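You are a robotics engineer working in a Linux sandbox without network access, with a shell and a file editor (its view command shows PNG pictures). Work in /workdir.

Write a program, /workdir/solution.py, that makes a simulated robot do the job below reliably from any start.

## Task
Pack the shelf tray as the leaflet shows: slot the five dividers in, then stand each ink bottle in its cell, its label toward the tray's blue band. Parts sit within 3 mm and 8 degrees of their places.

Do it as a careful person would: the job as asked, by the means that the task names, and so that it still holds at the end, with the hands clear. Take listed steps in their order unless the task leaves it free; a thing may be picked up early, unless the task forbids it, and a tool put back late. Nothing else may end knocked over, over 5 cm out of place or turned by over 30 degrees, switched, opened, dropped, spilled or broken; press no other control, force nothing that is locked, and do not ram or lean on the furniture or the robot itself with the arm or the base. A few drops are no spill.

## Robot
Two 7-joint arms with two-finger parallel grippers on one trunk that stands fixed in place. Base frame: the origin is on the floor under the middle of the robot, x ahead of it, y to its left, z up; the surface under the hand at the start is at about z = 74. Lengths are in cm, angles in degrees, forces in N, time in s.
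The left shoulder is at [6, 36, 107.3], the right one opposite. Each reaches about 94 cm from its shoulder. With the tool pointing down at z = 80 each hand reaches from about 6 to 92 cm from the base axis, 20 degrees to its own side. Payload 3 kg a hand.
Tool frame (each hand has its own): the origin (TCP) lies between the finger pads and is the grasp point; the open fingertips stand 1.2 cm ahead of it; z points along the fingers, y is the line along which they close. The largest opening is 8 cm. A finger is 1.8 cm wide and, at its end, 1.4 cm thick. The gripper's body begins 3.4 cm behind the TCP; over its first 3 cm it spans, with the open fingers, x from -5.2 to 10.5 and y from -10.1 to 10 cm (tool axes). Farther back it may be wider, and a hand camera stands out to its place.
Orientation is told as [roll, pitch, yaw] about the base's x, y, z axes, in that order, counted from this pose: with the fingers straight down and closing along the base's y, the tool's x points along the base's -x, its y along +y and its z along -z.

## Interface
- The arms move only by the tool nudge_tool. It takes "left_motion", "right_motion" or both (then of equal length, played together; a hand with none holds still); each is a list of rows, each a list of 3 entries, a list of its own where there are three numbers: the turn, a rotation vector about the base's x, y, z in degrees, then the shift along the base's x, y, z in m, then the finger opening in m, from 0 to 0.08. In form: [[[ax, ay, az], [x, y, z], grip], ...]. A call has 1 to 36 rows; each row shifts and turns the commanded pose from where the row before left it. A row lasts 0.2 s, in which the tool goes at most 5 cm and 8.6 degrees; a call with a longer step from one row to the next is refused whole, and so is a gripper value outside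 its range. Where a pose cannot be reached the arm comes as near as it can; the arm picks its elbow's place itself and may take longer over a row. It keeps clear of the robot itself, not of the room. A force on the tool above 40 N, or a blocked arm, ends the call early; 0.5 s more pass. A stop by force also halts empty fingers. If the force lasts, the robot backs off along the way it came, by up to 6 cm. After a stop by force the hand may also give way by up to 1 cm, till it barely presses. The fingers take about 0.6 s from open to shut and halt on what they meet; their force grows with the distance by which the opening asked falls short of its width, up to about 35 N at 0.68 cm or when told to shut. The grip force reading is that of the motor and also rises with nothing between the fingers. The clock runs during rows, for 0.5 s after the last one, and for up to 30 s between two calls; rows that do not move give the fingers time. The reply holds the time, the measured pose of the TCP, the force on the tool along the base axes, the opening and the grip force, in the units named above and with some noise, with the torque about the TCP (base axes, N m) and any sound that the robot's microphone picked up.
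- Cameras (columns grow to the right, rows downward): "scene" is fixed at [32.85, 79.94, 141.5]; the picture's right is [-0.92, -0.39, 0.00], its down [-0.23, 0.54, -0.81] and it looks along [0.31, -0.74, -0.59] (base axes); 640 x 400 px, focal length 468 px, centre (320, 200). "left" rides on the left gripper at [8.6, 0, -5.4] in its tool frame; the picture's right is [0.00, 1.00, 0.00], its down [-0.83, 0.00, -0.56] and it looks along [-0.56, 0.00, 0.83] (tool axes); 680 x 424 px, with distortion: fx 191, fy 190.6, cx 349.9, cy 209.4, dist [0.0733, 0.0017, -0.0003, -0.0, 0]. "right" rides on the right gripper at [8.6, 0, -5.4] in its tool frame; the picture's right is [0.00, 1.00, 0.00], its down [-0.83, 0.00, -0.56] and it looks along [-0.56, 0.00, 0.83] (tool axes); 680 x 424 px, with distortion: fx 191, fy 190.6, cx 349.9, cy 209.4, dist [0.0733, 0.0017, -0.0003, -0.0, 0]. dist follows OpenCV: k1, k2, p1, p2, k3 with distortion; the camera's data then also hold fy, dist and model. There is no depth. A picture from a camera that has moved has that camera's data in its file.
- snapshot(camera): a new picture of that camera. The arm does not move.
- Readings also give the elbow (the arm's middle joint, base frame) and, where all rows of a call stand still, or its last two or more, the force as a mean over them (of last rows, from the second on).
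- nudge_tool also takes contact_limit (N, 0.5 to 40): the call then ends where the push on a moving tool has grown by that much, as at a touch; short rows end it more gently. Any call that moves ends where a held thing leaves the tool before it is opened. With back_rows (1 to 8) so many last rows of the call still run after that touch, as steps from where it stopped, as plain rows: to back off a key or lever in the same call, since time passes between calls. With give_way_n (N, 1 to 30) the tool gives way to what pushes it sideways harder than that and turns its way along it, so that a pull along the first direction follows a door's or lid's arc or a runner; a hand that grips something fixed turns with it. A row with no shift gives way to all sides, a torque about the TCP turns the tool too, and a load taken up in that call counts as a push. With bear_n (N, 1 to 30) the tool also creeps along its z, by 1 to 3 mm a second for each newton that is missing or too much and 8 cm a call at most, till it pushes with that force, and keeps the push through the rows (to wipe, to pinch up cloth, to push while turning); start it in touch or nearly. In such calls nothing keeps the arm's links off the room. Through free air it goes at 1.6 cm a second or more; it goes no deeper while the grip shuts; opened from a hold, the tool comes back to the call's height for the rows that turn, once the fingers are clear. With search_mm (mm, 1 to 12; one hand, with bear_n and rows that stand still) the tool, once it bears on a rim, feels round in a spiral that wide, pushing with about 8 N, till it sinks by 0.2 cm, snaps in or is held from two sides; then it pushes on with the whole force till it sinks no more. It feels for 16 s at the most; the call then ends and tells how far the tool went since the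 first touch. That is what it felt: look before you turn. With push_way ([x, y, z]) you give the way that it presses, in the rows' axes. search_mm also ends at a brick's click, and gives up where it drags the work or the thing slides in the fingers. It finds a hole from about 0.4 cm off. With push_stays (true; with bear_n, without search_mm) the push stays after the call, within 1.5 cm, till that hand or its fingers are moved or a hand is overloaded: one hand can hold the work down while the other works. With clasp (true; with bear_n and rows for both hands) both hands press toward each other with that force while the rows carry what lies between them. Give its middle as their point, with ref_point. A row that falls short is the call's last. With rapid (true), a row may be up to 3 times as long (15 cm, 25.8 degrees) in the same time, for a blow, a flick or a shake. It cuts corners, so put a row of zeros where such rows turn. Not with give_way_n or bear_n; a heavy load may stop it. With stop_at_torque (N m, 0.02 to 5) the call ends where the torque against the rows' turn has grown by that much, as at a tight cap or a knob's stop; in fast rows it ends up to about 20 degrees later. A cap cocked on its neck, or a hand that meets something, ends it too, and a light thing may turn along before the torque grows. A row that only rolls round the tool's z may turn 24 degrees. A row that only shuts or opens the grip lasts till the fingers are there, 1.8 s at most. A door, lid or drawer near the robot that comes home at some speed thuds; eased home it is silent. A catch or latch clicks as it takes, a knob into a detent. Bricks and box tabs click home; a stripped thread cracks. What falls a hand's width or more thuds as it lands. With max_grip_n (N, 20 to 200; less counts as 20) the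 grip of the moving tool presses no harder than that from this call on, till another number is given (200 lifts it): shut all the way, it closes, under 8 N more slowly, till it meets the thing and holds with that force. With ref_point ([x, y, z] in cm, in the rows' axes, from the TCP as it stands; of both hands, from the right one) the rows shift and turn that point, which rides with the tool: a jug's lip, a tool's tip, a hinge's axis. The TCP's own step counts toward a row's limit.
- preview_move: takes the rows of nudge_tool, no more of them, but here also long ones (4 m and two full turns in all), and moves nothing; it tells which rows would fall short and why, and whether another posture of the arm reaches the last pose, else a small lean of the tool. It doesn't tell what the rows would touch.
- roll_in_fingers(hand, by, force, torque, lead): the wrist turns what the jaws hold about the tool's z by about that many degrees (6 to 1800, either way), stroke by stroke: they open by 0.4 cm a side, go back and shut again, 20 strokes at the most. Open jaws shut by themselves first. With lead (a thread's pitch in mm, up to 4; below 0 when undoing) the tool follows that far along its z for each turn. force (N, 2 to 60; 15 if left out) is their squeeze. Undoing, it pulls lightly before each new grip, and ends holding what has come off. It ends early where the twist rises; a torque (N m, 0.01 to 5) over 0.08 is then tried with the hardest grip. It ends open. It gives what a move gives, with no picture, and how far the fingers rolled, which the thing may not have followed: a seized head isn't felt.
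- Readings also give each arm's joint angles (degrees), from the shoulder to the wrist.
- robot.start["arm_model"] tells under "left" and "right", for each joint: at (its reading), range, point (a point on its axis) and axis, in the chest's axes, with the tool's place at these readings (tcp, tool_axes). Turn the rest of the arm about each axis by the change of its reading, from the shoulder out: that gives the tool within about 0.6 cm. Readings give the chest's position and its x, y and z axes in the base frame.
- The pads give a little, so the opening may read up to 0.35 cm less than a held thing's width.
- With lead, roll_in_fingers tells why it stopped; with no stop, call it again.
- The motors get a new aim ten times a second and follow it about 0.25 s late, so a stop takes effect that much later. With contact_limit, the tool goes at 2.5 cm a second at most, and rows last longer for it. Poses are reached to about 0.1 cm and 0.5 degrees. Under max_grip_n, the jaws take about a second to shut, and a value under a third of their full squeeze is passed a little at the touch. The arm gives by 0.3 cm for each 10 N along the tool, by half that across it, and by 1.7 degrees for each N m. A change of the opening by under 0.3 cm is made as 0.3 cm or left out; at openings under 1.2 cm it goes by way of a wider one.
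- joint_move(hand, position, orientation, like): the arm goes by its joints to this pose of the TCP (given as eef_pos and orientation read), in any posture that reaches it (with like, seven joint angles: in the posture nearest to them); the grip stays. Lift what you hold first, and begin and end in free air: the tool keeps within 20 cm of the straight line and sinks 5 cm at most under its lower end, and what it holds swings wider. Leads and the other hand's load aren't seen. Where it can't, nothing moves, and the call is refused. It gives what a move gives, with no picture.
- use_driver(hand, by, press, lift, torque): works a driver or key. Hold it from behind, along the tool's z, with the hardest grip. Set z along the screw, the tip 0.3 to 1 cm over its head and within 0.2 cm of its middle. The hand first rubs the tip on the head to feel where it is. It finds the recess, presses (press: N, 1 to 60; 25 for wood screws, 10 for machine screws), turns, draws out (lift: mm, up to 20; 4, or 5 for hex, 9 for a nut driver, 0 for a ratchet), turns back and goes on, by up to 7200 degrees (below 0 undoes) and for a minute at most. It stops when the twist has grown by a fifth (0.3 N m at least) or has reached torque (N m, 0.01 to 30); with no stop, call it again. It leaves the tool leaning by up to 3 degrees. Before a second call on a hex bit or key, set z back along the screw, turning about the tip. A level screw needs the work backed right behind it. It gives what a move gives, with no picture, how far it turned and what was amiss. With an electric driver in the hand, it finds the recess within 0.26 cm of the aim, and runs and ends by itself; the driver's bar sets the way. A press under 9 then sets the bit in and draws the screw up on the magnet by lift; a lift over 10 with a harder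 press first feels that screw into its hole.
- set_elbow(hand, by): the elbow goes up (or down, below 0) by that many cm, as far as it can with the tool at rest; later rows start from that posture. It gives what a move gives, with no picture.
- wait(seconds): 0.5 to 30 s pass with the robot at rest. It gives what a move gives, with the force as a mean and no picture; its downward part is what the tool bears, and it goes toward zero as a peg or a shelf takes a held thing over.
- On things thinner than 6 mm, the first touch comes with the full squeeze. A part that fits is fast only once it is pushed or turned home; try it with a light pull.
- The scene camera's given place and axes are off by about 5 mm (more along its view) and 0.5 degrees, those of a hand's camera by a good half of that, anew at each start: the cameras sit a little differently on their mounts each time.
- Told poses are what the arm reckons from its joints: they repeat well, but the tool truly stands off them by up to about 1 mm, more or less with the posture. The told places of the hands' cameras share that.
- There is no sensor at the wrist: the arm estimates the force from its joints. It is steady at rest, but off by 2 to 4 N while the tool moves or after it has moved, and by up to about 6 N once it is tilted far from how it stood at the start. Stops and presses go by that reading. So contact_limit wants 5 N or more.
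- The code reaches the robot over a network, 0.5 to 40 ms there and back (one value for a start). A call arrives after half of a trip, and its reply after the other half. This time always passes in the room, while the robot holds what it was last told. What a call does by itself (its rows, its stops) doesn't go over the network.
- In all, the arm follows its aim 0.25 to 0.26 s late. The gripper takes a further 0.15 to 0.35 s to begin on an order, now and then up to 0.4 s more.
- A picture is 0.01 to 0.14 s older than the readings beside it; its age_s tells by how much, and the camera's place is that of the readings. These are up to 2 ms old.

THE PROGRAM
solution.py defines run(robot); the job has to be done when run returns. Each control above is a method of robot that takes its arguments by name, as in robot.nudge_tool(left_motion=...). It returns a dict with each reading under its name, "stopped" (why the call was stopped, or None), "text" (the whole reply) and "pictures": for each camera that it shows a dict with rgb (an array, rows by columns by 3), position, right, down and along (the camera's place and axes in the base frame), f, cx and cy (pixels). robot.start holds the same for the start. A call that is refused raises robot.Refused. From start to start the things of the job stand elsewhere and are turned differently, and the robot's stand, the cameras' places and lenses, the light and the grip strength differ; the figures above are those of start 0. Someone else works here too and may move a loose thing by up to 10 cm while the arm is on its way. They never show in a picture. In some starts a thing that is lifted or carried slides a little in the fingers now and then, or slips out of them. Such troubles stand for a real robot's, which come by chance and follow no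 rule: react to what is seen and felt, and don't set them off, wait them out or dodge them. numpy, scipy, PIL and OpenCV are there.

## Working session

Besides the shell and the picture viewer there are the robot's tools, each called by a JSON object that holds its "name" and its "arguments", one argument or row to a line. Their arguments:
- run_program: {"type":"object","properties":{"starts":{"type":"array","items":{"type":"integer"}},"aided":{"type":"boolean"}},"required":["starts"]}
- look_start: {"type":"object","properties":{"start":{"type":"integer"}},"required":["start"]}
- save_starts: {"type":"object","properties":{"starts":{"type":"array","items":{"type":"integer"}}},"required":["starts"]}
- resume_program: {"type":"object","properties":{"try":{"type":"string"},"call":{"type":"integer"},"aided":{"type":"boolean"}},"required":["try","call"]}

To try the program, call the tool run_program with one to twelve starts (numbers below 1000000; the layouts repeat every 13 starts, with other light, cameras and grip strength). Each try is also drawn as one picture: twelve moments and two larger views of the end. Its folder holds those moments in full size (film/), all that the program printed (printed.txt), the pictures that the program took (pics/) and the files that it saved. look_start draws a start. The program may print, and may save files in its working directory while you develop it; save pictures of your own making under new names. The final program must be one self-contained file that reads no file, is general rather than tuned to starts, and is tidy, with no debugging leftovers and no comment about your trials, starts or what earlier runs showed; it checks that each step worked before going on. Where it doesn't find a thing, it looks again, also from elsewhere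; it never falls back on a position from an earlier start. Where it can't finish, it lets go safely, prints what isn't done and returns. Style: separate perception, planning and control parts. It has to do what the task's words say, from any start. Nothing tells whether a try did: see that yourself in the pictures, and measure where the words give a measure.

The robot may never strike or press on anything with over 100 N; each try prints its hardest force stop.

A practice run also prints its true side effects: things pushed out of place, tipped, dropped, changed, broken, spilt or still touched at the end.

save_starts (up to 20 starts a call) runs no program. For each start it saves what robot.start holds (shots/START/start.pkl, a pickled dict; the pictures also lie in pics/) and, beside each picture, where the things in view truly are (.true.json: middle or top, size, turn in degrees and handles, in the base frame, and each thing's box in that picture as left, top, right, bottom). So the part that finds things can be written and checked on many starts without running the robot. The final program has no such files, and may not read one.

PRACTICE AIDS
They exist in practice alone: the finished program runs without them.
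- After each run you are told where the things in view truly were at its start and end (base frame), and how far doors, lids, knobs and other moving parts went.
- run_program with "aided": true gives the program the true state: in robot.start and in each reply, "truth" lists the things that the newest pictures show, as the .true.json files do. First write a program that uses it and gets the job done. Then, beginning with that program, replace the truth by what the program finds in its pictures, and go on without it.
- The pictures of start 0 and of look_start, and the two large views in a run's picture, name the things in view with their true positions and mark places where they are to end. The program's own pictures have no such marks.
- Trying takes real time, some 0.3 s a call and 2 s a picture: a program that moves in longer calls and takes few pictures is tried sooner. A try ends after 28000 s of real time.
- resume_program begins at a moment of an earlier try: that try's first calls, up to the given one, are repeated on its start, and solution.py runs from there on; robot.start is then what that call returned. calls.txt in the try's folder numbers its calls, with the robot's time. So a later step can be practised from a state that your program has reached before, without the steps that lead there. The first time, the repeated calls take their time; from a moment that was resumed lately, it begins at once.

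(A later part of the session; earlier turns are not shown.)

```bash
cd /workdir && cp dev/final_candidate.py solution.py && cat src/0_head.py src/6_plan.py
```

```text
"""Packs the shelf tray: five dividers into their slots, then ten ink bottles into their cells.

Lengths are in cm and angles in degrees; frames are 4 x 4 matrices in the robot's base frame.
The file has four parts: perception, planning, control, and the job that ties them together.
"""
import contextlib
import copy
import functools
from dataclasses import dataclass, field

import cv2
import numpy as np
from scipy import ndimage
from scipy.spatial.transform import Rotation, Slerp

# ======================================================================================
# The parts and the robot
# ======================================================================================

TABLE_Z = 74.0
UPRIGHT = 0.995     # the cosine of the most by which a standing part may seem to lean

# Tray frame: origin under the middle of the tray, x along it, the blue band on the -y wall.
TRAY_HALF = np.array([12.65, 5.15])
TRAY_HEIGHT, TRAY_FLOOR = 4.0, 0.4
CARD = 0.3
SLOTS_X = (-7.5, -2.5, 2.5, 7.5)
COLUMNS_X = (-10.0, -5.0, 0.0, 5.0, 10.0)
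ROWS_Y = (2.5, -2.5)                # the leaflet fills the back row first
COLOURS = ("red", "orange", "green", "blue", "purple")

# Divider frame: origin in the middle of the foot, x along the card.
DIVIDER_HEIGHT = 3.6
LONG_HALF, SHORT_HALF = 13.2, 5.7
EAR_LENGTH, EAR_HEIGHT = 0.9, 1.8
SLOT_MOUTH = 0.9

# Bottle frame: origin in the middle of the foot, the label on the -y face.
BOTTLE_HALF, BOTTLE_CORNER = 2.2, 2.9      # from its axis to a face, and to one of its blunt edges
SHOULDER_HEIGHT = 5.8
BOTTLE_HEIGHT = 7.8
CAP_RADIUS = 1.4

HANDS = ("left", "right")
SIDE = {"left": 1.0, "right": -1.0}
SHOULDER = {"left": np.array([6.0, 36.0, 107.3]), "right": np.array([6.0, -36.0, 107.3])}
WRIST_BEHIND, WRIST_ASIDE = 20.7, 8.8       # from the TCP to the wrist's joint, along and across the tool
LEAST_REACH, FULL_REACH = 28.0, 70.8        # from the shoulder to the wrist's joint
UTMOST_REACH = 71.8                         # the same with the arm all but straight, only to fetch a far part
TWIST_MIDDLE, FULL_TWIST = {"left": -45.0, "right": 45.0}, 150.0
CROSS_REACH = 28.0                          # how far a hand may go to the other one's side
TOOL_DOWN = np.diag([-1.0, 1.0, -1.0])


# ======================================================================================
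# Geometry
# ======================================================================================

def wrap(angle, period=360.0):
    return (angle + period / 2) % period - period / 2


def turn(rotvec):
    return Rotation.from_rotvec(rotvec, degrees=True).as_matrix()


def turn_of(matrix):
    return Rotation.from_matrix(matrix[:3, :3]).as_rotvec(degrees=True)


def rigid(position, rotation):
    out = np.eye(4)
    out[:3, :3], out[:3, 3] = rotation, position
    return out


def frame(x=0.0, y=0.0, z=0.0, yaw=0.0):
    c, s = np.cos(np.radians(yaw)), np.sin(np.radians(yaw))
    return np.array([[c, -s, 0, x], [s, c, 0, y], [0, 0, 1, z], [0, 0, 0, 1.0]])


def tool_frame(position, yaw, tilt=0.0):
    """The tool pointing down, heading at yaw, its fingers leaning ahead by tilt."""
    return rigid(position, frame(yaw=yaw)[:3, :3] @ turn([0, -tilt, 0]) @ TOOL_DOWN)


def inverse(pose):
    return rigid(-pose[:3, 3] @ pose[:3, :3], pose[:3, :3].T)


def apply(pose, points):
    return np.asarray(points, float) @ pose[:3, :3].T + pose[:3, 3]


def raised(pose, height):
    return frame(z=height) @ pose


def yaw_of(pose):
    """Heading taken from the y axis, which a lean of the tool leaves level."""
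    return np.degrees(np.arctan2(-pose[0, 1], pose[1, 1]))


def turned_like(pose, other, period=180):
    """A pose turned by whole periods so that it heads most nearly like another."""
    return pose @ frame(yaw=period * np.round((yaw_of(other) - yaw_of(pose)) / period))


def gap(a, b):
    """Distance and angle between two frames."""
    return np.linalg.norm(a[:3, 3] - b[:3, 3]), np.linalg.norm(turn_of(inverse(a) @ b))


def grid(*axes):
    return np.stack(np.meshgrid(*axes, indexing="ij"), -1).reshape(-1, len(axes))


def span(low, high, step):
    return np.linspace(low, high, max(2, int(np.ceil((high - low) / step)) + 1))


def between(a, b, share):
    return rigid(a[:3, 3] + share * (b - a)[:3, 3], turn(share * turn_of(b @ inverse(a))) @ a[:3, :3])


# What goes where in the tray, in the leaflet's order.
DIVIDER_PLACES = [("long", frame(z=TRAY_FLOOR))] + [("short", frame(x, 0, TRAY_FLOOR, 90)) for x in SLOTS_X]
BOTTLE_PLACES = [(colour, frame(x, y, TRAY_FLOOR)) for y in ROWS_Y for colour, x in zip(COLOURS, COLUMNS_X)]



# ======================================================================================
# Planning: reach, clearance and paths
# ======================================================================================

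HOVER = 8.0         # how high over a grasp the hand stops for a look
NEAREST = 30.0      # how near the trunk a hand may pass


def strain(hand, poses):
    """How far the arm must stretch for tool poses, and how far its last joint is from mid-range."""
    way = SHOULDER[hand] - poses[..., :3, 3] + WRIST_BEHIND * poses[..., :3, 2]
    x, y, z = np.moveaxis((way[..., None] * poses[..., :3, :3]).sum(-2), -1, 0)
    reach = np.hypot(np.hypot(x, y) - WRIST_ASIDE, z)
    return reach, np.abs(wrap(np.degrees(np.arctan2(y, x)) - TWIST_MIDDLE[hand]))


def reaches(hand, poses, spare=0.0, most=FULL_REACH):
    reach, twist = strain(hand, poses)
    return ((reach < most - spare) & (reach > LEAST_REACH) & (twist < FULL_TWIST - 4 * spare)
            & (SIDE[hand] * poses[..., 1, 3] > spare - CROSS_REACH))


def approachable(hand, poses, most=FULL_REACH):
    """Whether a hand can come down to poses from high above them, and stays well in front of the trunk."""
    return reaches(hand, poses, 0, most) & reaches(hand, raised(poses, HOVER + 4)) & (poses[..., 0, 3] > NEAREST + 2)


def effort(hand, poses):
    """A cost that grows toward the ends of the arm's ranges."""
    reach, twist = strain(hand, poses)
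    return 0.2 * np.maximum(reach - 66, 0) + 6 * (reach > FULL_REACH) + (twist / 130) ** 4


def natural_posture(hand, pose):
    """Joint angles near those with which the arm reaches a pose with its elbow up."""
    way = pose[:2, 3] - SHOULDER[hand][:2]
    heading = -SIDE[hand] * np.degrees(np.arctan2(way[1], way[0]))
    return [heading, 20.0, 0.0, 110.0, 0.0, 50.0, wrap(heading + SIDE[hand] * yaw_of(pose) + 45) - 45]


def hand_blocks(opening):
    """The fingers, their links, the gripper's body, its camera and the wrist, in the tool's frame."""
    fingers = [Block(frame(0, side * (opening / 2 + 0.7), 0.1), (0.9, 0.7, 1.1)) for side in (-1, 1)]
    links = [Block(frame(0, side * (opening / 2 + 1.6), -2.8), (1.0, 1.0, 0.6)) for side in (-1, 1)]
    body = Block(frame(-0.95, 0, -6.7), (4.25, 10.1, 3.3))
    bracket = Block(frame(5.5, 0, -7.5), (2.3, 2.1, 1.5))
    camera = Block(CAMERA_MOUNT @ frame(z=-1.25), (2.1, 2.1, 1.25))
    wrist = Block(frame(z=-18.5), (5.5, 5.5, 8.5), 5.5)
    return [*fingers, *links, body, bracket, camera, wrist]


def hand_points(opening):
    steps = (0.5, 0.5, 1.0, 1.0, 1.7, 2.2, 1.1, 3.7)
    return np.vstack([block.surface(step) for block, step in zip(hand_blocks(opening), steps)])


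def clearance(points, blocks):
    """The least distance of the points from the table and the blocks, as far as it is under 5 cm."""
    least = min(5.0, points[:, 2].min() - TABLE_Z)
    low, high = points.min(0), points.max(0)
    for block in blocks:
        extent = np.abs(block.pose[:3, :3]) @ block.half + least
        if (np.abs(np.clip(block.pose[:3, 3], low, high) - block.pose[:3, 3]) < extent).all():
            least = min(least, block.distance(points).min())
    return least


def undersides(points):
    """Of the points over each small square, the lowest."""
    points = points[np.argsort(points[:, 2])]
    return points[np.unique(np.rint(points[:, :2] / 1.2) @ [1, 1000], return_index=True)[1]]


def turnings(start, end, shares):
    """Ways to turn from one orientation to another: either way round the upright, early to late or in mid-way."""
    whole = Rotation.from_matrix(end[:3, :3] @ start[:3, :3].T).as_quat()
    yaw = wrap(2 * np.degrees(np.arctan2(whole[2], whole[3])))
    swing = turn_of(frame(yaw=-yaw) @ end @ inverse(start))
    for angle in (yaw, yaw - 360 * np.sign(yaw)):
        for share in (shares, ramp(shares, 0.25, 0.75)):
            rotations = turn(np.outer(share, [0, 0, angle])) @ turn(np.outer(share, swing)) @ start[:3, :3]
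            yield rotations, share * np.hypot(angle, np.linalg.norm(swing))


def route(hand, start, end, points, relief, slope, height_cost):
    """A curved path between two tool poses that is no higher than it must be, with its cost; None if there is none.

    It may rise straight up from the start and sink straight down to the end."""
    s = np.linspace(0, 1, 41)
    blend = np.stack([(1 - s) ** 3, 3 * s * (1 - s) ** 2, 3 * s ** 2 * (1 - s), s ** 3], 1)
    bends = np.random.default_rng(0).normal(size=(240, 2, 2)) * np.linspace(0, 24, 240)[:, None, None]
    controls = np.linspace(start[:2, 3], end[:2, 3], 4) + np.pad(bends, ((0, 0), (1, 1), (0, 0)))
    places = blend @ controls
    run = np.pad(np.linalg.norm(np.diff(places, axis=1), axis=2).cumsum(1), ((0, 0), (1, 0)))
    best = None
    for rotations, turned in turnings(start, end, s):
        if best is not None and 0.1 * turned[-1] > best[1]:
            continue
        need = np.empty(run.shape)
        for k, rotation in enumerate(rotations):
            low = undersides(points @ rotation.T)
            need[:, k] = (relief.at(places[:, k, :1] + low[:, 0], places[:, k, 1:] + low[:, 1]) - low[:, 2]).max(1)
        lowest = np.array([(points @ rotation[2]).min() for rotation in rotations])
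        need[:, [0, -1]] = np.maximum(need[:, [0, -1]], [start[2, 3], end[2, 3]])
        way = run + 0.1 * turned
        heights = (need[:, None] - slope * np.maximum(np.abs(way[:, None] - way[..., None]) - 1.5, 0)).max(2)
        poses = np.tile(np.eye(4), (*run.shape, 1, 1))
        poses[..., :3, :3], poses[..., :2, 3], poses[..., 2, 3] = rotations, places, heights
        reach, twist = strain(hand, poses)
        limit = max(FULL_REACH, *reach[0, [0, -1]]) + 0.1, max(FULL_TWIST, *twist[0, [0, -1]]) + 1
        fine = ((reach < limit[0]) & (reach > LEAST_REACH) & (twist < limit[1]) & (heights < TABLE_Z + 45)
                & (places[..., 0] > NEAREST) & (np.abs(places[..., 1]) < 62)).all(1)
        over = np.maximum(heights + lowest - TABLE_Z - 1.5, 0)
        cost = (np.diff(way, axis=1) * (1 + height_cost * over[:, 1:])).sum(1) + np.abs(np.diff(heights, axis=1)).sum(1)
        k = np.where(fine, cost, np.inf).argmin()
        if fine[k] and (best is None or cost[k] < best[1]):
            best = poses[k], cost[k]
    return best


def legs(start, path, end):
    """A route as legs: a straight rise or descent of some length is a leg of its own."""
    rise, descent = int(path[0, 2, 3] - start[2, 3] > 0.5), int(path[-1, 2, 3] - end[2, 3] > 0.5)
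    return [path[:1]] * rise + [path if descent else [*path[:-1], end]] + [end] * descent


def paced(poses, step, swing=8.0):
    """The path through the poses in steps of at most step cm and swing degrees, gentle at both ends."""
    poses = np.asarray(poses)
    rotations = Rotation.from_matrix(poses[:, :3, :3])
    spans = np.maximum(np.linalg.norm(np.diff(poses[:, :3, 3], axis=0), axis=1) / step,
                       np.degrees((rotations[1:] * rotations[:-1].inv()).magnitude()) / swing)
    times = np.concatenate([[0], np.cumsum(spans + 1e-6)])
    shares = np.ones(int(np.ceil(times[-1])) + 1)
    shares[[0, -1]] = 0.5
    at = np.minimum(np.cumsum(shares) / shares.sum() * times[-1], times[-1])
    places = np.stack([np.interp(at, times, poses[:, k, 3]) for k in range(3)], 1)
    return [rigid(place, rotation) for place, rotation in zip(places, Slerp(times, rotations)(at).as_matrix())]


# ======================================================================================
# Planning: grasps, moves and viewpoints
# ======================================================================================

@dataclass
class Move:
    """One pick and place: the tool's pose in the part's frame, and where the part is to go."""
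    hand: str
    grasp: np.ndarray
    start: np.ndarray
    goal: np.ndarray
    cost: float


ROLLS = (0, 90, -90, 180)       # a divider rests on its foot, on one of its faces, or on its top edge


def resting(roll):
    """The pose of a divider that rests on the origin, rolled about its length."""
    height = CARD if roll % 180 else DIVIDER_HEIGHT
    return rigid([0, 0, height / 2], turn([roll, 0, 0])) @ frame(z=-DIVIDER_HEIGHT / 2)


def righted(pose, roll):
    """A divider's pose, then that pose rolled more and more toward a way of resting; none if it is far from that."""
    base = pose @ inverse(resting(roll))
    lean = np.degrees(np.arctan2(base[2, 1], base[2, 2]))
    if abs(lean) > (40 if roll % 180 else 70):
        return []
    pivot = frame(y=-np.sign(lean) * DIVIDER_HEIGHT / 2) if roll % 180 else frame(z=DIVIDER_HEIGHT)
    back = -np.clip(lean, -45, 45)
    return [base @ pivot @ rigid([0, 0, 0], turn([share * back, 0, 0])) @ inverse(pivot) @ resting(roll)
            for share in ((0, 0.5, 1) if abs(lean) > 3 else (1,))]


def by_edges(part, grasp):
    """Whether a grasp takes a divider between its top edge and its foot, not by its faces."""
    return not part.is_bottle and abs(grasp[2, 1]) > 0.5


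def by_body(part, grasp):
    """Whether a grasp takes a bottle by its body, not by its cap."""
    return part.is_bottle and grasp[2, 3] < SHOULDER_HEIGHT


def openings(part, grasp):
    """How wide the fingers are before they take a part, and after they let it go."""
    if part.is_bottle:
        return (6.4, 5.4) if by_body(part, grasp) else (5.0, 3.6)
    return (4.6, 4.6) if by_edges(part, grasp) else (3.0, 2.0)


def tip_depth(tilt):
    """How far the fingertips reach below the TCP."""
    return 1.2 * np.cos(np.radians(tilt)) + 0.9 * abs(np.sin(np.radians(tilt)))


def grasps(part, roll=None):
    """Tool poses in a part's frame, and what each costs.

    These are the grasps fit for packing it or, given a roll, all those from above as it rests so."""
    options = []
    if part.is_bottle and roll:
        solid = part.surface(np.eye(4))
        for tilt, side, yaw in grid(np.arange(75, 181, 15), (-1, 1), np.arange(0, 360, 90)):
            tool = tool_frame([0, 0, SHOULDER_HEIGHT / 2], yaw, side * tilt)
            behind = -apply(inverse(tool), solid)[:, 2].min()
            options.append((tool @ frame(z=min(0.0, 2.9 - behind)), 0.05 * abs(tilt - 90)))
        for tilt, yaw in grid((-90, 90), np.arange(0, 360, 15)):
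            options.append((tool_frame([0, 0, SHOULDER_HEIGHT + tip_depth(tilt) + 0.35], yaw, tilt), 2.0))
    elif part.is_bottle:
        for tilt, yaw in grid(np.arange(-70, 71, 10), np.arange(0, 360, 15)):
            for short in (0, 0.5, 1.0) if abs(tilt) == 50 else (0,):     # the fingertips alone reach a little farther
                tool = tool_frame([-np.sign(tilt) * short, 0, SHOULDER_HEIGHT + tip_depth(tilt) + 0.35], 0, tilt)
                options.append((frame(yaw=yaw) @ tool, 0.07 * abs(tilt) + 0.3 * (yaw % 90 != 0) + 14 * short))
    else:
        alongs = (0, -5, 5) if part.kind == "long" else (-2.2, 2.2)
        if roll is not None:
            alongs += (-11.3, -9, 9, 11.3) if part.kind == "long" else (0, -3.9, 3.9, -4.7, 4.7)
        for tilt, yaw, along in grid(np.arange(-50, 51, 10), (0, 180), alongs):
            height = tip_depth(tilt) + 0.35 if roll in (90, -90) else DIVIDER_HEIGHT
            outward = -along * np.cos(np.radians(yaw))      # toward the camera's side
            end = min(divider_half(part.kind) - 1.8, 7)     # a hand there leaves room for the other one
            cost = 4 * abs(outward / end - 1) if roll else 0.1 * abs(along) - 0.05 * outward
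            tool = inverse(resting(roll or 0)) @ tool_frame([along, 0, height], yaw, tilt)
            options.append((tool, cost + 0.08 * abs(tilt)))
    return np.array([grasp for grasp, _ in options]), np.array([cost for _, cost in options])


def best_move(part, starts, goals, blocks, hand_costs, ceiling=np.inf, roll=None):
    """The cheapest way to take a part from one of the starts to one of the goals in one hand, or None."""
    if not starts or not goals:
        return None
    poses, costs = grasps(part, roll)
    hands = [hand_points(opening) for opening in openings(part, poses[0])]
    ends = [np.array([pose @ poses for pose in side]) for side in (starts, goals)]
    usable = [(end[..., 2, 2] < -0.25) & (np.abs(end[..., 2, 1]) < (0.25 if part.is_bottle else 0.6)) for end in ends]
    costs = costs + np.array([0.04 * gap(start, starts[0])[1] for start in starts])[:, None, None] * (roll is not None)
    costs = costs + sum(4.0 * (np.abs(ends[0] - tool).max((2, 3)) < 0.5)[:, None] for tool in part.tried)

    @functools.cache
    def room(side, index, grasp):
        return clearance(apply(ends[side][index, grasp], hands[side]), blocks)

    options = []
    for hand, hand_cost in hand_costs.items():
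        first, last = (np.where(fine & approachable(hand, end, most), effort(hand, end), np.inf)
                       for end, fine, most in zip(ends, usable, (UTMOST_REACH, FULL_REACH)))
        total = first[:, None] + last + costs + hand_cost
        options += [(total[i, j, k], hand, i, j, k) for i, j, k in np.argwhere(total < ceiling)]
    best, least = None, 0.25 if roll is None else 0.1
    for cost, hand, i, j, k in sorted(options):
        if cost < ceiling and room(0, i, k) > least and room(1, j, k) > least:
            cost += sum(1.5 * max(0.0, 1 - value) for value in (room(0, i, k), room(1, j, k)))
            if cost < ceiling:
                best, ceiling = Move(hand, poses[k], starts[i], goals[j], cost), cost
    return best


def free_spots(blocks, near, count, least):
    """Places on the open table in easy reach of both hands, roomy ones near a point first."""
    spots = grid(np.arange(44, 76, 2.0), np.arange(-40, 31, 2.0), [TABLE_Z + 0.3])
    room = np.min([block.distance(spots) for block in blocks], axis=0)
    rank = np.minimum(room, 12) - 0.08 * np.linalg.norm(spots[:, :2] - near[:2], axis=1) - 0.06 * np.abs(spots[:, 1])
    chosen = []
    for k in np.argsort(-rank):
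        if room[k] > least and len(chosen) < count and all(np.linalg.norm(spots[k] - other) > 7 for other in chosen):
            chosen.append(spots[k])
    return [frame(x, y, TABLE_Z) for x, y, _ in chosen]


def stands(part, blocks, count=3, least=4.5, roll=0):
    """Poses in which a part can rest on the open table near where it is; a rolled bottle's cap is toward the robot."""
    if part.is_bottle and roll:
        lying = [rigid([-BOTTLE_HEIGHT / 2, 0, BOTTLE_CORNER if face % 90 else BOTTLE_HALF], turn([0, 90, 0]))
                 @ frame(yaw=face) for face in range(0, 360, 45)]
        return [spot @ frame(yaw=heading) @ pose for spot in free_spots(blocks, part.middle, count, least + 2)
                for heading in (135, 180, 225) for pose in lying]
    spots = free_spots(blocks, part.middle, count if part.is_bottle else 2 * count, least)
    poses = [spot @ frame(yaw=yaw) for spot in spots for yaw in range(0, 360, 45)]
    if part.is_bottle:
        return poses
    line = grid(np.linspace(-1, 1, 15) * divider_half(part.kind), (0,), (0.3,))
    return [pose @ resting(roll) for pose in poses
            if min(block.distance(apply(pose, line)).min() for block in blocks) > 4]


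def staging_move(part, goals, blocks, hand_costs, roll=0):
    """The cheapest move that puts a part on a free spot, from where one more takes it to a goal, if any is given."""
    best, ceiling = None, np.inf
    starts, roll = ([part.pose], roll or None) if part.is_bottle else (righted(part.pose, roll), roll)
    spots = stands(part, blocks, roll=roll)
    if best_move(part, starts, spots, blocks, hand_costs, roll=roll) is None:
        return None
    if goals and best_move(part, spots, goals, blocks, hand_costs) is None:
        return None
    for stand in spots:
        move = best_move(part, starts, [stand], blocks, hand_costs, ceiling, roll)
        if move is None:
            continue
        move.cost += np.dot(gap(part.pose, stand), (0.04, 0.003))
        if goals:
            onward = best_move(part, [stand], goals, blocks, {hand: 0.5 * (hand != move.hand) for hand in HANDS},
                               ceiling - move.cost)
            move.cost += onward.cost if onward else np.inf
        if move.cost < ceiling:
            best, ceiling = move, move.cost
    return best


def rack_slide(part, goals, blocks, hand_costs):
    """The cheapest slide of the long divider between its rails to where one more move takes it to a goal; or None."""
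    moves = []
    for length in (4, -4, 6.5, -6.5, 9, -9):
        way = [part.pose @ frame(x=x) for x in np.linspace(0, length, 5)]
        move = best_move(part, way[:1], way[-1:], blocks, hand_costs, roll=0)
        onward = move and best_move(part, way[-1:], goals, blocks, hand_costs)
        if onward:
            points = np.vstack([apply(move.grasp, hand_points(2.0)), grid((-LONG_HALF, LONG_HALF), (0,), (2.8,))])
            move.cost += onward.cost + 0.1 * abs(length)
            if all(clearance(apply(pose, points), blocks) > 0.1 for pose in way):
                moves.append(move)
    return min(moves, key=lambda move: move.cost, default=None)


def way_out(hand, tool):
    """The poses by which a hand leaves a divider in the air: straight back, then to its own side."""
    back = tool @ frame(z=-4.5)
    return [back, frame(y=24 * SIDE[hand]) @ back]


def hand_over_move(part, giver, held_by, blocks):
    """How the other hand takes a held divider by its top edge; the move's start is where the two meet. Or None."""
    taker, = set(HANDS) - {giver}
    poses, costs = grasps(part, 0)
    points, bodies = hand_points(4.8), hand_blocks(4.8)
    angles = grid(np.arange(0, 360, 15), np.arange(-30, 31, 15), np.arange(0, 360, 15))
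    rotations = Rotation.from_euler("xyz", angles, degrees=True).as_matrix()

    def awkward(hand, tools):
        lean = np.linalg.norm(tools[..., :3, 2] - [0.15, -0.7 * SIDE[hand], -0.7], axis=-1)
        return np.where(reaches(hand, tools, 2) & (lean < 0.9), effort(hand, tools) + 4 * lean ** 2, np.inf)

    def room(tool, other):
        return clearance(apply(tool, points), [Block(other @ body.pose, body.half, body.radius) for body in bodies])

    def clear_way(hand, tool, other, meeting):
        back, aside = way_out(hand, tool)
        way = [between(back, aside, share) for share in (0, 0.1, 0.2, 0.4, 0.7, 1)]
        things = blocks + part.blocks(meeting)
        return (clearance(apply(tool, points), blocks) > 2 and reaches(hand, np.array(way)).all()
                and all(room(pose, other) > 1.5 and clearance(apply(pose, points), things) > 2 for pose in way))

    lifted = [raised(pose, TABLE_Z + 50) for pose in (held_by, *poses)]
    rooms = np.array([room(tool, lifted[0]) for tool in lifted[1:]])
    fit = (rooms > 1.5) & [clearance(apply(raised(pose, TABLE_Z), points), []) > 0.8 for pose in poses]
    poses, costs = poses[fit], (costs - 1.2 * np.minimum(rooms, 4))[fit]
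    for z, x, y in grid(TABLE_Z + np.array([9, 12, 15, 18, 22]), (56, 64), (0, -9, 9)):
        meetings = np.array([rigid([x, y, z], rotation) for rotation in rotations])
        total = awkward(giver, meetings @ held_by)[:, None] + awkward(taker, meetings[:, None] @ poses) + costs
        for i, k in zip(*np.unravel_index(np.argsort(total, axis=None)[:12], total.shape)):
            giving, taking = meetings[i] @ held_by, meetings[i] @ poses[k]
            if (np.isfinite(total[i, k]) and clearance(part.surface(meetings[i]), blocks) > 3
                    and clear_way(giver, giving, taking, meetings[i])
                    and clear_way(taker, taking, giving, meetings[i])):
                return Move(taker, poses[k], meetings[i], None, total[i, k])
    return None


def drag_move(part, blocks, hand_costs):
    """The shortest drag of a lying divider, under the shut fingers, that gives one of its ends room; or None."""
    outline, end = divider_edges(part.kind, 0.8)[0], divider_half(part.kind) - 1.8
    heading = np.degrees(np.arctan2(part.pose[1, 0], part.pose[0, 0]))
    slope = np.tan(np.arccos(np.clip(abs(part.pose[2, 1]), 0.6, 1)))
    tools = [tool_frame(part.middle + [0, 0, tip_depth(0) + CARD + slope], heading + yaw) for yaw in (90, 270, 0, 180)]

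    def room(pose, points):
        return min(block.distance(apply(pose, points)).min() for block in blocks)

    least = min(0.1, room(part.pose, outline) - 0.15)
    for length, angle in grid((3, 6, 9, 12, 15), np.arange(0, 360, 30)):
        way = np.array([frame(*step * frame(yaw=heading + angle)[:2, 0]) for step in range(length + 1)])
        if not any(room(way[-1] @ part.pose, grid((x,), (0,), (0, DIVIDER_HEIGHT))) > 2.6 for x in (-end, end)):
            continue
        if any(room(shift @ part.pose, outline) < least for shift in way):
            continue
        for tool in tools:
            for hand in sorted(hand_costs, key=hand_costs.get):
                if (reaches(hand, way @ tool, 1).all()
                        and all(clearance(apply(pose, hand_points(0)), blocks) > 0.15 for pose in way @ tool)):
                    return Move(hand, inverse(part.pose) @ tool, part.pose, way[-1] @ part.pose, length)
    return None


def viewpoints(hand, target, distances, blocks, floor):
    """Tool poses, clear of everything and in reach, whose camera looks at a point from these distances."""
    points = hand_points(5.0)
    poses = []
    for yaw, tilt, below, distance in grid(np.arange(0, 360, 20), (-20, 0, 20), (0, 25), distances):
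        pose = tool_frame([0, 0, 0], yaw, tilt)
        pose[:3, 3] = target - apply(pose @ CAMERA_MOUNT, turn([below, 0, 0]) @ [0, 0, distance])
        if reaches(hand, pose, 1) and pose[0, 3] > NEAREST + 4 and abs(pose[1, 3]) < 58:
            placed = apply(pose, points)
            if placed[:, 2].min() > TABLE_Z + floor and clearance(placed, blocks) > 3:
                poses.append(pose)
    return poses


def within_reach(tools):
    """Whether a hand can come down to any of some tool poses with reach to spare and without leaning far."""
    tools = tools[tools[:, 2, 2] < -0.8]
    return any((approachable(hand, tools) & reaches(hand, tools, 1)).any() for hand in HANDS)


def wall_holds():
    """Tool poses in the tray's frame that pinch a wall between two slots, and what each costs."""
    x, y = TRAY_HALF - CARD / 2
    tilts = (0, -30, 30)
    spots = np.vstack([grid(COLUMNS_X, (-y, y), (0, 180), tilts), grid((-x, x), ROWS_Y, (90, 270), tilts)])
    return (np.array([tool_frame([u, v, TRAY_HEIGHT], yaw, tilt) for u, v, yaw, tilt in spots]),
            np.abs(spots) @ [0.1, 0, 0, 0.04])


def tray_shift(world, hand_costs, suits):
    """The smallest slide of the tray, held by a wall, to a pose that suits; None if there is none or no need."""
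    tray = world.tray
    if suits(tray):
        return None
    inside = [block for part in world.parts if part.place is not None for block in part.blocks()]
    around = [block for part in world.parts if part.is_loose for block in part.blocks()]
    around += world.fixed + rack_blocks(world.rack)
    outline, points = Block(frame(z=2.5), (*TRAY_HALF + 0.6, 1.5)).surface(1.0), hand_points(2.0)
    least = min(0.9, clearance(apply(tray, outline), around) - 0.01)
    holds, costs = wall_holds()
    free = np.array([clearance(apply(tray @ hold, points), around + inside) > 0.5 for hold in holds])
    steps = (-12, -9, -6, *range(-4, 5), 6, 9, 12)
    for shift in sorted(grid(steps, steps, range(-20, 21, 5)), key=lambda shift: np.linalg.norm(shift / [1, 1, 2])):
        way = np.array([shifted(tray, share * shift) for share in np.linspace(0, 1, 5)])
        if not suits(way[-1]) or any(clearance(apply(pose, outline), around) < least for pose in way[::-1]):
            continue
        options = [(costs[k] + cost + effort(hand, tray @ holds[k]), hand, k) for hand, cost in hand_costs.items()
                   for k in np.flatnonzero(free & approachable(hand, way[:, None] @ holds).all(0))]
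        for cost, hand, k in sorted(options):
            if all(clearance(apply(pose @ holds[k], points), around) > 0.5 for pose in way):
                return Move(hand, holds[k], tray, way[-1], cost)
    return None
```

```bash
cd /workdir && cat src/9_pack.py
```

```text
# ======================================================================================
# The job: picking and placing
# ======================================================================================

HEADROOM = 1.8      # under a carried part: more than it can slide down in the fingers
OVER_RIM = TRAY_HEIGHT - TRAY_FLOOR + HEADROOM
STEPS_PER_PLACE = 8
MOST_FAILURES = 4
MOST_SETBACKS = 30


class Handler(Scout):
    """Picks parts up and puts them down, and checks each of these steps."""

    def hover_over(self, part, move, opening):
        """Takes a hand above a part and looks whether it is still there. Returns the move's start as it is now."""
        arm, expected = self.use(move.hand), part.pose
        arm.grip = opening
        part.failures += 1
        part.tried.append(move.start @ move.grasp)
        self.fly(arm, raised(move.start @ move.grasp, HOVER))
        there = self.world.refit(part, self.look())
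        part.missing = not there
        shift, angle = gap(part.pose, expected)
        if not there or shift > 0.8 or angle > 7:
            raise Setback(f"the {part.name} is not where it was")
        part.missing = True
        return part.pose @ inverse(expected) @ move.start

    def take(self, part, move):
        """Closes the fingers on a part, after a look from above it, and checks that they hold it."""
        start = self.hover_over(part, move, openings(part, move.grasp)[0])
        arm, grasp, edgewise = self.arm, start @ move.grasp, by_edges(part, move.grasp)
        arm.glide([raised(grasp, 5), raised(grasp, 2.4)])
        if edgewise:
            arm.feel_down(3.1, press=0.08)
        else:
            arm.glide(grasp, step=0.5, touch=10)
        if arm.pose[2, 3] > grasp[2, 3] + 0.25:
            raise Setback(f"the hand met something on its way to the {part.name}")
        arm.set_fingers(0)
        if by_body(part, move.grasp):
            arm.hold = Hold(inverse(move.grasp)) if abs(arm.opening - 2 * BOTTLE_HALF) < 0.5 else None
        elif part.is_bottle:
            arm.hold = self.hold_of_bottle(part)
        elif edgewise:
            arm.hold = Hold(inverse(arm.pose) @ start) if 2.6 < arm.opening < DIVIDER_HEIGHT + 0.2 else None
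        elif self.world.is_ready(part):
            gripped = 0.1 < arm.opening < 2 * CARD
            arm.hold = DividerHold(arm.picture(), part.kind, inverse(move.grasp)) if gripped else None
        else:
            arm.hold = Hold(inverse(move.grasp)) if 0.1 < arm.opening < 2.0 else None
        if arm.hold is None:
            raise Setback(f"the fingers did not get the {part.name}")
        arm.part = part
        part.held, part.place, part.missing = True, None, False

    def hold_of_bottle(self, part):
        """How a bottle sits in the fingers that have just shut on its cap; None if it doesn't."""
        view, before = self.arm.picture(), part.pose
        if abs(self.arm.opening - 2 * CAP_RADIUS + 0.1) > 0.3 or not self.world.refit(part, view):
            return None
        part.pose = part.pose @ frame(yaw=0.6 * np.clip(turn_of(inverse(part.pose) @ before)[2], -3, 3))
        return BottleHold(view, part.kind, part.pose, part.is_labelled)

    def way_to(self, goal, side):
        """The legs that bring the held part to a pose, no higher than need be; by way of a pose beside it if lower."""
        arm = self.arm
        points = np.vstack([hand_points(arm.opening), arm.part.surface(arm.hold.pose)])
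        blocks = self.obstacles(arm, arm.part)
        relief = Relief(blocks, HEADROOM, 1.5, HEADROOM)
        ways = [[goal]]
        if side is not None:
            sweep = np.array([between(side, goal, share) for share in np.linspace(0, 1, 7)]) @ inverse(arm.hold.pose)
            if reaches(arm.hand, sweep).all() and all(clearance(apply(pose, points), blocks) > 0.3 for pose in sweep):
                ways.append([side, goal])
        options = []
        for way in ways:
            tools = [pose @ inverse(arm.hold.pose) for pose in way]
            found = route(arm.hand, arm.aim, tools[0], points, relief, 1.2, 0.5)
            if found:
                cost = found[1] + 3 * (found[0][-1, 2, 3] - tools[0][2, 3]) + 8 * (len(way) - 1)
                options.append((cost, legs(arm.aim, found[0], tools[0]) + tools[1:]))
        if not options:
            raise NoPath(f"there is no path for the {arm.part.name}")
        return min(options, key=lambda option: option[0])[1]

    def carry(self, goal, side=None):
        """Carries the held part to a pose; from a fresh posture if the arm can't follow the path."""
        try:
            self.arm.glide(*self.way_to(goal, side))
        except FellShort:
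            self.arm.unwind()
            self.arm.glide(*self.way_to(goal, side))

    def check_hold(self):
        """Looks whether the held part has slid in the fingers; if it seems so, once more from a little higher."""
        arm = self.arm
        before, view = arm.hold.pose, self.look()
        shown = arm.hold.measure([view])
        shift, angle = gap(before, arm.hold.pose)
        if not shown or shift > 0.15 or angle > 1.5:
            arm.hold.pose = before
            arm.glide(raised(arm.aim, 1.5))
            arm.hold.measure([view, self.look()])

    def line_up(self, goal, height):
        """Brings the held part, as it now sits in the fingers, straight above its goal."""
        arm = self.arm
        tool = goal @ inverse(arm.hold.pose)
        room = clearance(apply(tool, hand_points(arm.opening)), self.world.blocks(arm.part))
        if not reaches(arm.hand, tool, -0.7) or room < -0.1:
            raise Setback(f"the {arm.part.name} has slid too far in the fingers")
        above = raised(tool, height)
        arm.glide(raised(above, max(0.0, arm.aim[2, 3] - above[2, 3])), above, step=1.5)

    def lower(self, goal):
        """Lowers the held part gently, a little harder once it is well in. Returns how far short it stopped."""
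        arm = self.arm
        tool = goal @ inverse(arm.hold.pose)
        if arm.glide(tool, step=0.5, touch=8) and 0.2 < arm.pose[2, 3] - tool[2, 3] < 2.8:
            arm.glide(tool, step=0.5, touch=14)
        return arm.pose[2, 3] - tool[2, 3]

    def let_go(self):
        """Opens the fingers and lifts the hand away; from a packed divider also a little aside, for a look at it."""
        arm = self.arm
        part, hold, arm.part, arm.hold = arm.part, arm.hold, None, None
        if part:
            part.held = False
        arm.set_fingers(openings(part, inverse(hold.pose))[1] if part else max(arm.grip, arm.opening + 1.5))
        up = raised(arm.aim, HOVER)
        asides = [up @ frame(y=side) for side in (3.5, -3.5) if part and not part.is_bottle and not part.is_loose]
        arm.glide([raised(arm.aim, 5), next((pose for pose in asides if reaches(arm.hand, pose)), up)])

    def pack(self, place):
        """Puts the held part into its place in the tray."""
        world, arm, part = self.world, self.arm, self.arm.part
        over = raised(world.tray @ place, OVER_RIM)
        self.carry(over, over @ frame(y=7.0 * np.sign(place[1, 3])) if part.is_bottle else None)
        for offset in ((0, 0), (0, 0), (0.2, 0.2), (-0.2, -0.2), (0.2, -0.2), (-0.2, 0.2)):
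            self.check_hold()
            if world.tray_missing:
                raise Setback("the tray is not where it was")
            goal = world.tray @ place @ frame(*offset)
            self.line_up(goal, OVER_RIM)
            try:
                if self.lower(goal) < (HEADROOM if part.is_bottle else 0.6):
                    break
            except Slipped as slip:
                print(f"Setback: {slip} just over its place.")
                break
            arm.glide(raised(arm.aim, max(0.0, over[2, 3] - part.pose[2, 3])), step=1.5)
        else:
            raise Setback(f"the {part.name} did not go in")
        part.place, part.pose, part.failures = place, world.tray @ place, 0
        self.let_go()
        if world.sits(part, self.look()) <= 0:
            self.inspect([part])

    def stand(self, goal):
        """Sets the held part down on the table. A divider is to be looked for again after that."""
        arm, part = self.arm, self.arm.part
        self.carry(raised(goal, HEADROOM))
        self.check_hold()
        self.line_up(raised(goal, 1), HEADROOM - 1)
        if by_edges(part, inverse(arm.hold.pose)):
            arm.feel_down(HEADROOM - 0.2, press=0.0)
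        elif not part.is_bottle:
            arm.feel_down(HEADROOM + 1.5, press=0.05)
        elif self.lower(goal) > HEADROOM:
            raise Setback(f"the {part.name} could not be set down")
        part.pose, part.eyes = goal, []
        if part.is_upright:
            part.failures = 0
        self.let_go()
        part.missing = not (part.is_bottle and self.world.refit(part, self.look()))

    def slide_in_rack(self, move):
        """Draws the held divider along between the rack's rails, and leaves it standing there."""
        arm, part = self.arm, self.arm.part
        shift = move.goal @ inverse(move.start)
        arm.glide(raised(arm.aim, 0.2), raised(shift @ arm.aim, 0.2), step=0.5, touch=8)
        arm.glide(raised(arm.aim, -0.15))
        part.pose = frame(*part.pose[:2, 3], TABLE_Z + RACK_THICKNESS, yaw_of(part.pose))
        self.let_go()

    def set_aside(self):
        """Puts what the hand holds on the open table."""
        world, arm, part = self.world, self.arm, self.arm.part
        if world.tray_missing:
            arm.glide(raised(arm.aim, max(0.0, TABLE_Z + BOTTLE_HEIGHT + HEADROOM - part.pose[2, 3])))
            self.refind_tray([arm.picture()])
        blocks, grasp = world.blocks(part), inverse(arm.hold.pose)
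        if part.is_bottle:
            roll = 90 * (grasp[2, 2] > -0.3)
        else:
            roll = min(ROLLS, key=lambda roll: (resting(roll) @ grasp)[2, 2])
        points = hand_points(openings(part, grasp)[1])
        for goal in sorted(stands(part, blocks, 8, 6.0, roll), key=lambda goal: np.dot(gap(goal, part.pose), (1, 0.1))):
            if approachable(arm.hand, goal @ grasp) and clearance(apply(raised(goal @ grasp, 1), points), blocks) > 0.5:
                with contextlib.suppress(NoPath):
                    return self.stand(goal)
        raise Setback(f"there is no place to put the {part.name} down")

    def hand_over(self, move):
        """Passes the held divider to the other hand, in the air."""
        giver, taker, part = self.arm, self.arms[move.hand], self.arm.part
        self.carry(move.start)
        tool = part.pose @ move.grasp
        taker.grip = 4.0
        self.fly(taker, way_out(taker.hand, tool)[1])
        try:
            taker.glide(way_out(taker.hand, tool)[0], step=2.0)
            if taker.glide(tool, step=0.5, touch=8):
                raise Setback(f"the hand met something on its way to the {part.name}")
            taker.set_fingers(0)
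            if not 0.1 < taker.opening < 1.5:
                raise Setback(f"the {taker.hand} hand did not get the {part.name}")
            giver.part, giver.hold, taker.part, taker.hold = None, None, part, Hold(inverse(move.grasp))
            self.arm = taker
        finally:
            empty = self.other(self.arm)
            empty.set_fingers(4.8)
            empty.glide(*way_out(empty.hand, empty.aim), step=2.0)
            self.use(self.arm.hand)

    def drag(self, part, move):
        """Presses the shut fingers on a lying divider and drags it over the table."""
        start = self.hover_over(part, move, 0.0)
        arm = self.arm
        arm.glide(raised(start @ move.grasp, 1.0))
        if not arm.feel_down(2.2, press=0.18):
            raise Setback(f"the fingers did not meet the {part.name}")
        arm.glide(move.goal @ inverse(move.start) @ arm.aim, step=0.5, touch=20)
        arm.glide(raised(arm.aim, HOVER))
        part.pose = move.goal

    def inspect(self, parts):
        """Looks from further sides until each of some packed parts has been seen in its place or found amiss."""
        world = self.world
        votes = dict.fromkeys(parts, 0)
        middle = np.mean([part.pose[:3, 3] for part in parts], axis=0) + [0, 0, 4]
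        for view in self.views_round(middle, 3, (20, 24), floor=13):
            for part in parts:
                votes[part] += world.sits(part, view)
            if min(votes.values()) > 0 and not world.tray_missing:
                return
        if world.tray_missing:
            raise Setback("the tray is not where it was")
        for part in parts:
            if votes[part] < 0:
                part.place, part.missing = None, True
                print(f"The {part.name} does not sit in its place.")

    def inspect_labels(self):
        """Looks at the packed bottles from the band's side; one that shows no label there is to be packed anew."""
        world = self.world
        bottles = [part for part in world.parts if part.is_bottle and part.place is not None]
        labels = [apply(part.pose, [0, -BOTTLE_HALF, LABEL_HIGH]) for part in bottles]

        def merit(eye):
            return min(-world.tray[:3, 1] @ (eye - label) / np.linalg.norm(eye - label) for label in labels)

        if not bottles or not self.go_to_see(apply(world.tray, [0, 0, TRAY_HEIGHT]), (20, 24), merit, least=0.25):
            return
        view = self.arm.picture()
        if band_evidence(view, world.tray) < 0.3:
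            raise Setback("the tray's band was not seen where it should be")
        for part in bottles:
            if lacks_label(view, part.kind, part.pose, world.screens(part)):
                part.put(part.pose)
                print(f"The {part.name} does not show its label toward the band.")

    def slide_tray(self, move):
        """Takes the tray by a wall and slides it a little over the table."""
        arm, world = self.use(move.hand), self.world
        arm.grip = 2.0
        self.fly(arm, raised(move.start @ move.grasp, HOVER))
        self.look()
        if world.tray_missing or gap(world.tray, move.start)[0] > 0.8:
            raise Setback("the tray is not where it was")
        arm.glide(raised(world.tray @ move.grasp, 2))
        if arm.glide(world.tray @ move.grasp, step=0.5, touch=10):
            raise Setback("the hand met something on its way to the tray")
        arm.set_fingers(0)
        grasp = inverse(world.tray) @ arm.aim
        arm.glide(raised(move.goal @ grasp, 0.05), step=0.5, touch=15)
        slid = arm.pose @ inverse(grasp)
        world.move_tray(frame(*slid[:2, 3], TABLE_Z, yaw_of(slid)))
        self.let_go()
        self.look()


class Packer(Handler):
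    """Fills the tray's places in the leaflet's order, and gets over setbacks."""

    def __init__(self, robot):
        super().__init__(robot)
        self.setbacks = 0

    def choose(self, kind, place, without=()):
        """The part to go into a place, its move, and the pose in the tray that the move ends in, if it does."""
        world = self.world
        places = [place] if kind in COLOURS else [place, place @ frame(yaw=180)]
        goals = [world.tray @ pose for pose in places]
        options = []
        for part in world.at_hand(kind):
            blocks, doubt = world.blocks(part, *without), 2.0 * part.failures
            known = part.is_labelled or not part.is_bottle
            move = best_move(part, [part.pose], goals, blocks, self.hand_costs()) if known else None
            if move:
                options.append((move.cost + doubt, part, move, inverse(world.tray) @ move.goal))
            if move is None or (part.is_bottle and move.cost > 6):
                move = (part is world.racked().get(0) and rack_slide(part, goals, blocks, self.hand_costs())
                        or staging_move(part, goals if known else [], blocks, self.hand_costs()))
                if move:
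                    options.append((move.cost + doubt + (3 if known else 8), part, move, None))
        return min(options, key=lambda option: option[0])[1:] if options else None

    def move_away(self, bottles, roll=0):
        """Stands the first of some bottles that can be moved on a free spot; tells whether there was one.

        With a roll it is laid down instead, where it can be stood up from."""
        for part in bottles:
            blocks = self.world.blocks(part)
            move = staging_move(part, stands(part, blocks) if roll else [], blocks, self.hand_costs(), roll)
            if move:
                self.take(part, move)
                self.stand(move.goal)
                return True
        return False

    def neighbours(self, poses, but):
        """The bottles that stand next to some poses, loose and near ones first."""
        def distance(part):
            return min(gap(part.pose, pose)[0] for pose in poses)

        near = [part for part in self.world.parts if part.is_bottle and part not in but and not part.missing
                and distance(part) < 13]
        return sorted(near, key=lambda part: distance(part) + 6 * (not part.is_loose))

    def hindrances(self, kind, place):
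        """The bottles that have to go before a place can be filled; none if it wouldn't help to move any."""
        parts = self.world.at_hand(kind)
        bottles = self.neighbours([self.world.tray @ place] + [part.pose for part in parts], parts)
        if self.choose(kind, place, without=bottles) is None:
            return []
        for bottle in bottles[::-1]:
            others = [other for other in bottles if other is not bottle]
            if self.choose(kind, place, without=others):
                bottles = others
        return bottles

    def make_room(self, kind, place):
        """Moves the tray or a bottle that stands in the way of filling a place."""
        world = self.world
        tools = place @ grasps(world.at_hand(kind)[0])[0]
        move = tray_shift(world, self.hand_costs(), lambda tray: within_reach(tray @ tools))
        if move:
            self.slide_tray(move)
        elif not self.move_away(self.hindrances(kind, place)):
            raise GiveUp(f"no {kind} part can be brought to its place")

    def pick_up_divider(self, part):
        """Stands a fallen divider on the table; from one hand to the other if it can't be taken by its top edge."""
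        blocks = self.world.blocks(part)
        for roll in ROLLS:
            move = staging_move(part, [], blocks, self.hand_costs(), roll)
            if move:
                square = gap(move.start, part.pose)[1] < 12
                self.take(part, move)
                passing = roll and square and hand_over_move(part, move.hand, inverse(self.arm.hold.pose), blocks)
                if not passing:
                    return self.stand(move.goal)
                self.hand_over(passing)
                return self.set_aside()
        move = drag_move(part, blocks, self.hand_costs())
        if move:
            return self.drag(part, move)
        self.clear_round(part, part.middle)

    def pick_up_bottle(self, part):
        """Stands a fallen bottle on the table. If its cap is hard to get at, it is laid elsewhere or room is made."""
        world = self.world
        if self.move_away([part]) or self.move_away([part], roll=90):
            return
        cap = apply(part.pose, [0, 0, BOTTLE_HEIGHT - 0.5])
        move = part.pose[2, 3] < TABLE_Z + 2.6 and tray_shift(
            world, self.hand_costs(), lambda tray: tray_blocks(tray, True)[0].distance(cap) > 4.5)
        if move:
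            part.failures += 1
            return self.slide_tray(move)
        self.clear_round(part, cap)

    def clear_round(self, part, spot):
        """Moves a bottle away from the spot at which a fallen part is to be taken; else leaves that part for later."""
        part.failures += 1
        if not self.move_away(self.neighbours([frame(*spot)], [part])):
            part.failures = MOST_FAILURES
            raise Setback(f"the fingers can't get at the {part.name}")

    def advance(self, kind, place):
        """Takes one step toward filling a place."""
        world = self.world
        if not self.refind_tray():
            raise Setback("the tray was not found again")
        for part in world.parts:
            if part.is_loose and part.failures < MOST_FAILURES:
                if part.missing:
                    self.locate(part)
                if part.is_loose and not world.is_ready(part):
                    return self.pick_up_bottle(part) if part.is_bottle else self.pick_up_divider(part)
        if world.packed_at(place):
            return None
        if not world.at_hand(kind):
            self.look_everywhere()
            if not world.at_hand(kind):
                raise GiveUp(f"no {kind} part is in sight")
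        for part in world.at_hand(kind):
            if part.is_bottle:
                self.read_label(part)
        choice = self.choose(kind, place)
        if choice is None:
            return self.make_room(kind, place)
        part, move, ending = choice
        self.take(part, move)
        if ending is not None:
            return self.pack(ending)
        return self.stand(move.goal) if move.goal[2, 3] < TABLE_Z + RACK_THICKNESS / 2 else self.slide_in_rack(move)

    def empty_hand(self, slipped):
        """Leaves the working hand empty and clear of the things on the table."""
        arm = self.arm
        for _ in range(3):
            if arm.part and not slipped:
                try:
                    self.set_aside()
                except Setback as setback:
                    print(f"Setback: {setback}.")
                    slipped = isinstance(setback, Slipped)
        if arm.part:
            if not slipped:
                with contextlib.suppress(Setback):
                    arm.glide(raised(arm.aim, TABLE_Z - arm.part.pose[2, 3]), step=0.5, touch=8)
            arm.part.put(frame(*arm.part.middle[:2], TABLE_Z, yaw_of(arm.part.pose)))
            arm.part.missing = True
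        if arm.part or arm.pose[2, 3] < TABLE_Z + BOTTLE_HEIGHT + 3:
            self.let_go()

    def attempt(self, step, *arguments):
        """Runs a step. After a setback it frees the hand, lets things come to rest and looks again."""
        try:
            step(*arguments)
        except Setback as setback:
            print(f"Setback: {setback}.")
            self.setbacks += 1
            with contextlib.suppress(Setback):
                self.empty_hand(isinstance(setback, Slipped))
            self.robot.wait(seconds=1.5)
            self.look()

    def fill(self, kind, place):
        try:
            for _ in range(STEPS_PER_PLACE):
                if not self.world.packed_at(place) and self.setbacks < MOST_SETBACKS:
                    self.attempt(self.advance, kind, place)
        except GiveUp as reason:
            print(f"Going on without one place: {reason}.")

    def fill_all(self, places, rounds=3):
        """Fills places, looks the result over and mends what is amiss; tells whether all are filled."""
        for _ in range(rounds):
            for part in self.world.parts:
                part.failures = 0
            for kind, place in places:
                self.fill(kind, place)
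            parts = [part for part in (self.world.packed_at(place) for _, place in places) if part]
            if parts:
                self.attempt(self.inspect, parts)
                self.attempt(self.inspect_labels)
            if all(self.world.packed_at(place) for _, place in places):
                return True
        return False

    def work(self):
        """The long divider, the short ones, the back row while its labels can still be seen, then the front row."""
        self.survey()
        if self.fill_all(DIVIDER_PLACES[:1]) and self.fill_all(DIVIDER_PLACES):
            self.fill_all(BOTTLE_PLACES[:len(COLOURS)], rounds=1)
            self.fill_all(BOTTLE_PLACES)

    def finish(self):
        for hand in sorted(HANDS, key=lambda hand: hand != self.arm.hand):
            with contextlib.suppress(Setback):
                self.fly(self.arms[hand], HOME[hand], floor=13)
        left = [f"the {kind} {'bottle' if kind in COLOURS else 'divider'} at {place[:2, 3].tolist()} in the tray"
                for kind, place in DIVIDER_PLACES + BOTTLE_PLACES if not self.world.packed_at(place)]
        print("Not done: " + "; ".join(left) if left else "The tray is packed.")


def run(robot):
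    packer = Packer(robot)
    try:
        packer.work()
    except (GiveUp, Setback) as reason:
        print(f"Stopping: {reason}.")
    packer.finish()
```

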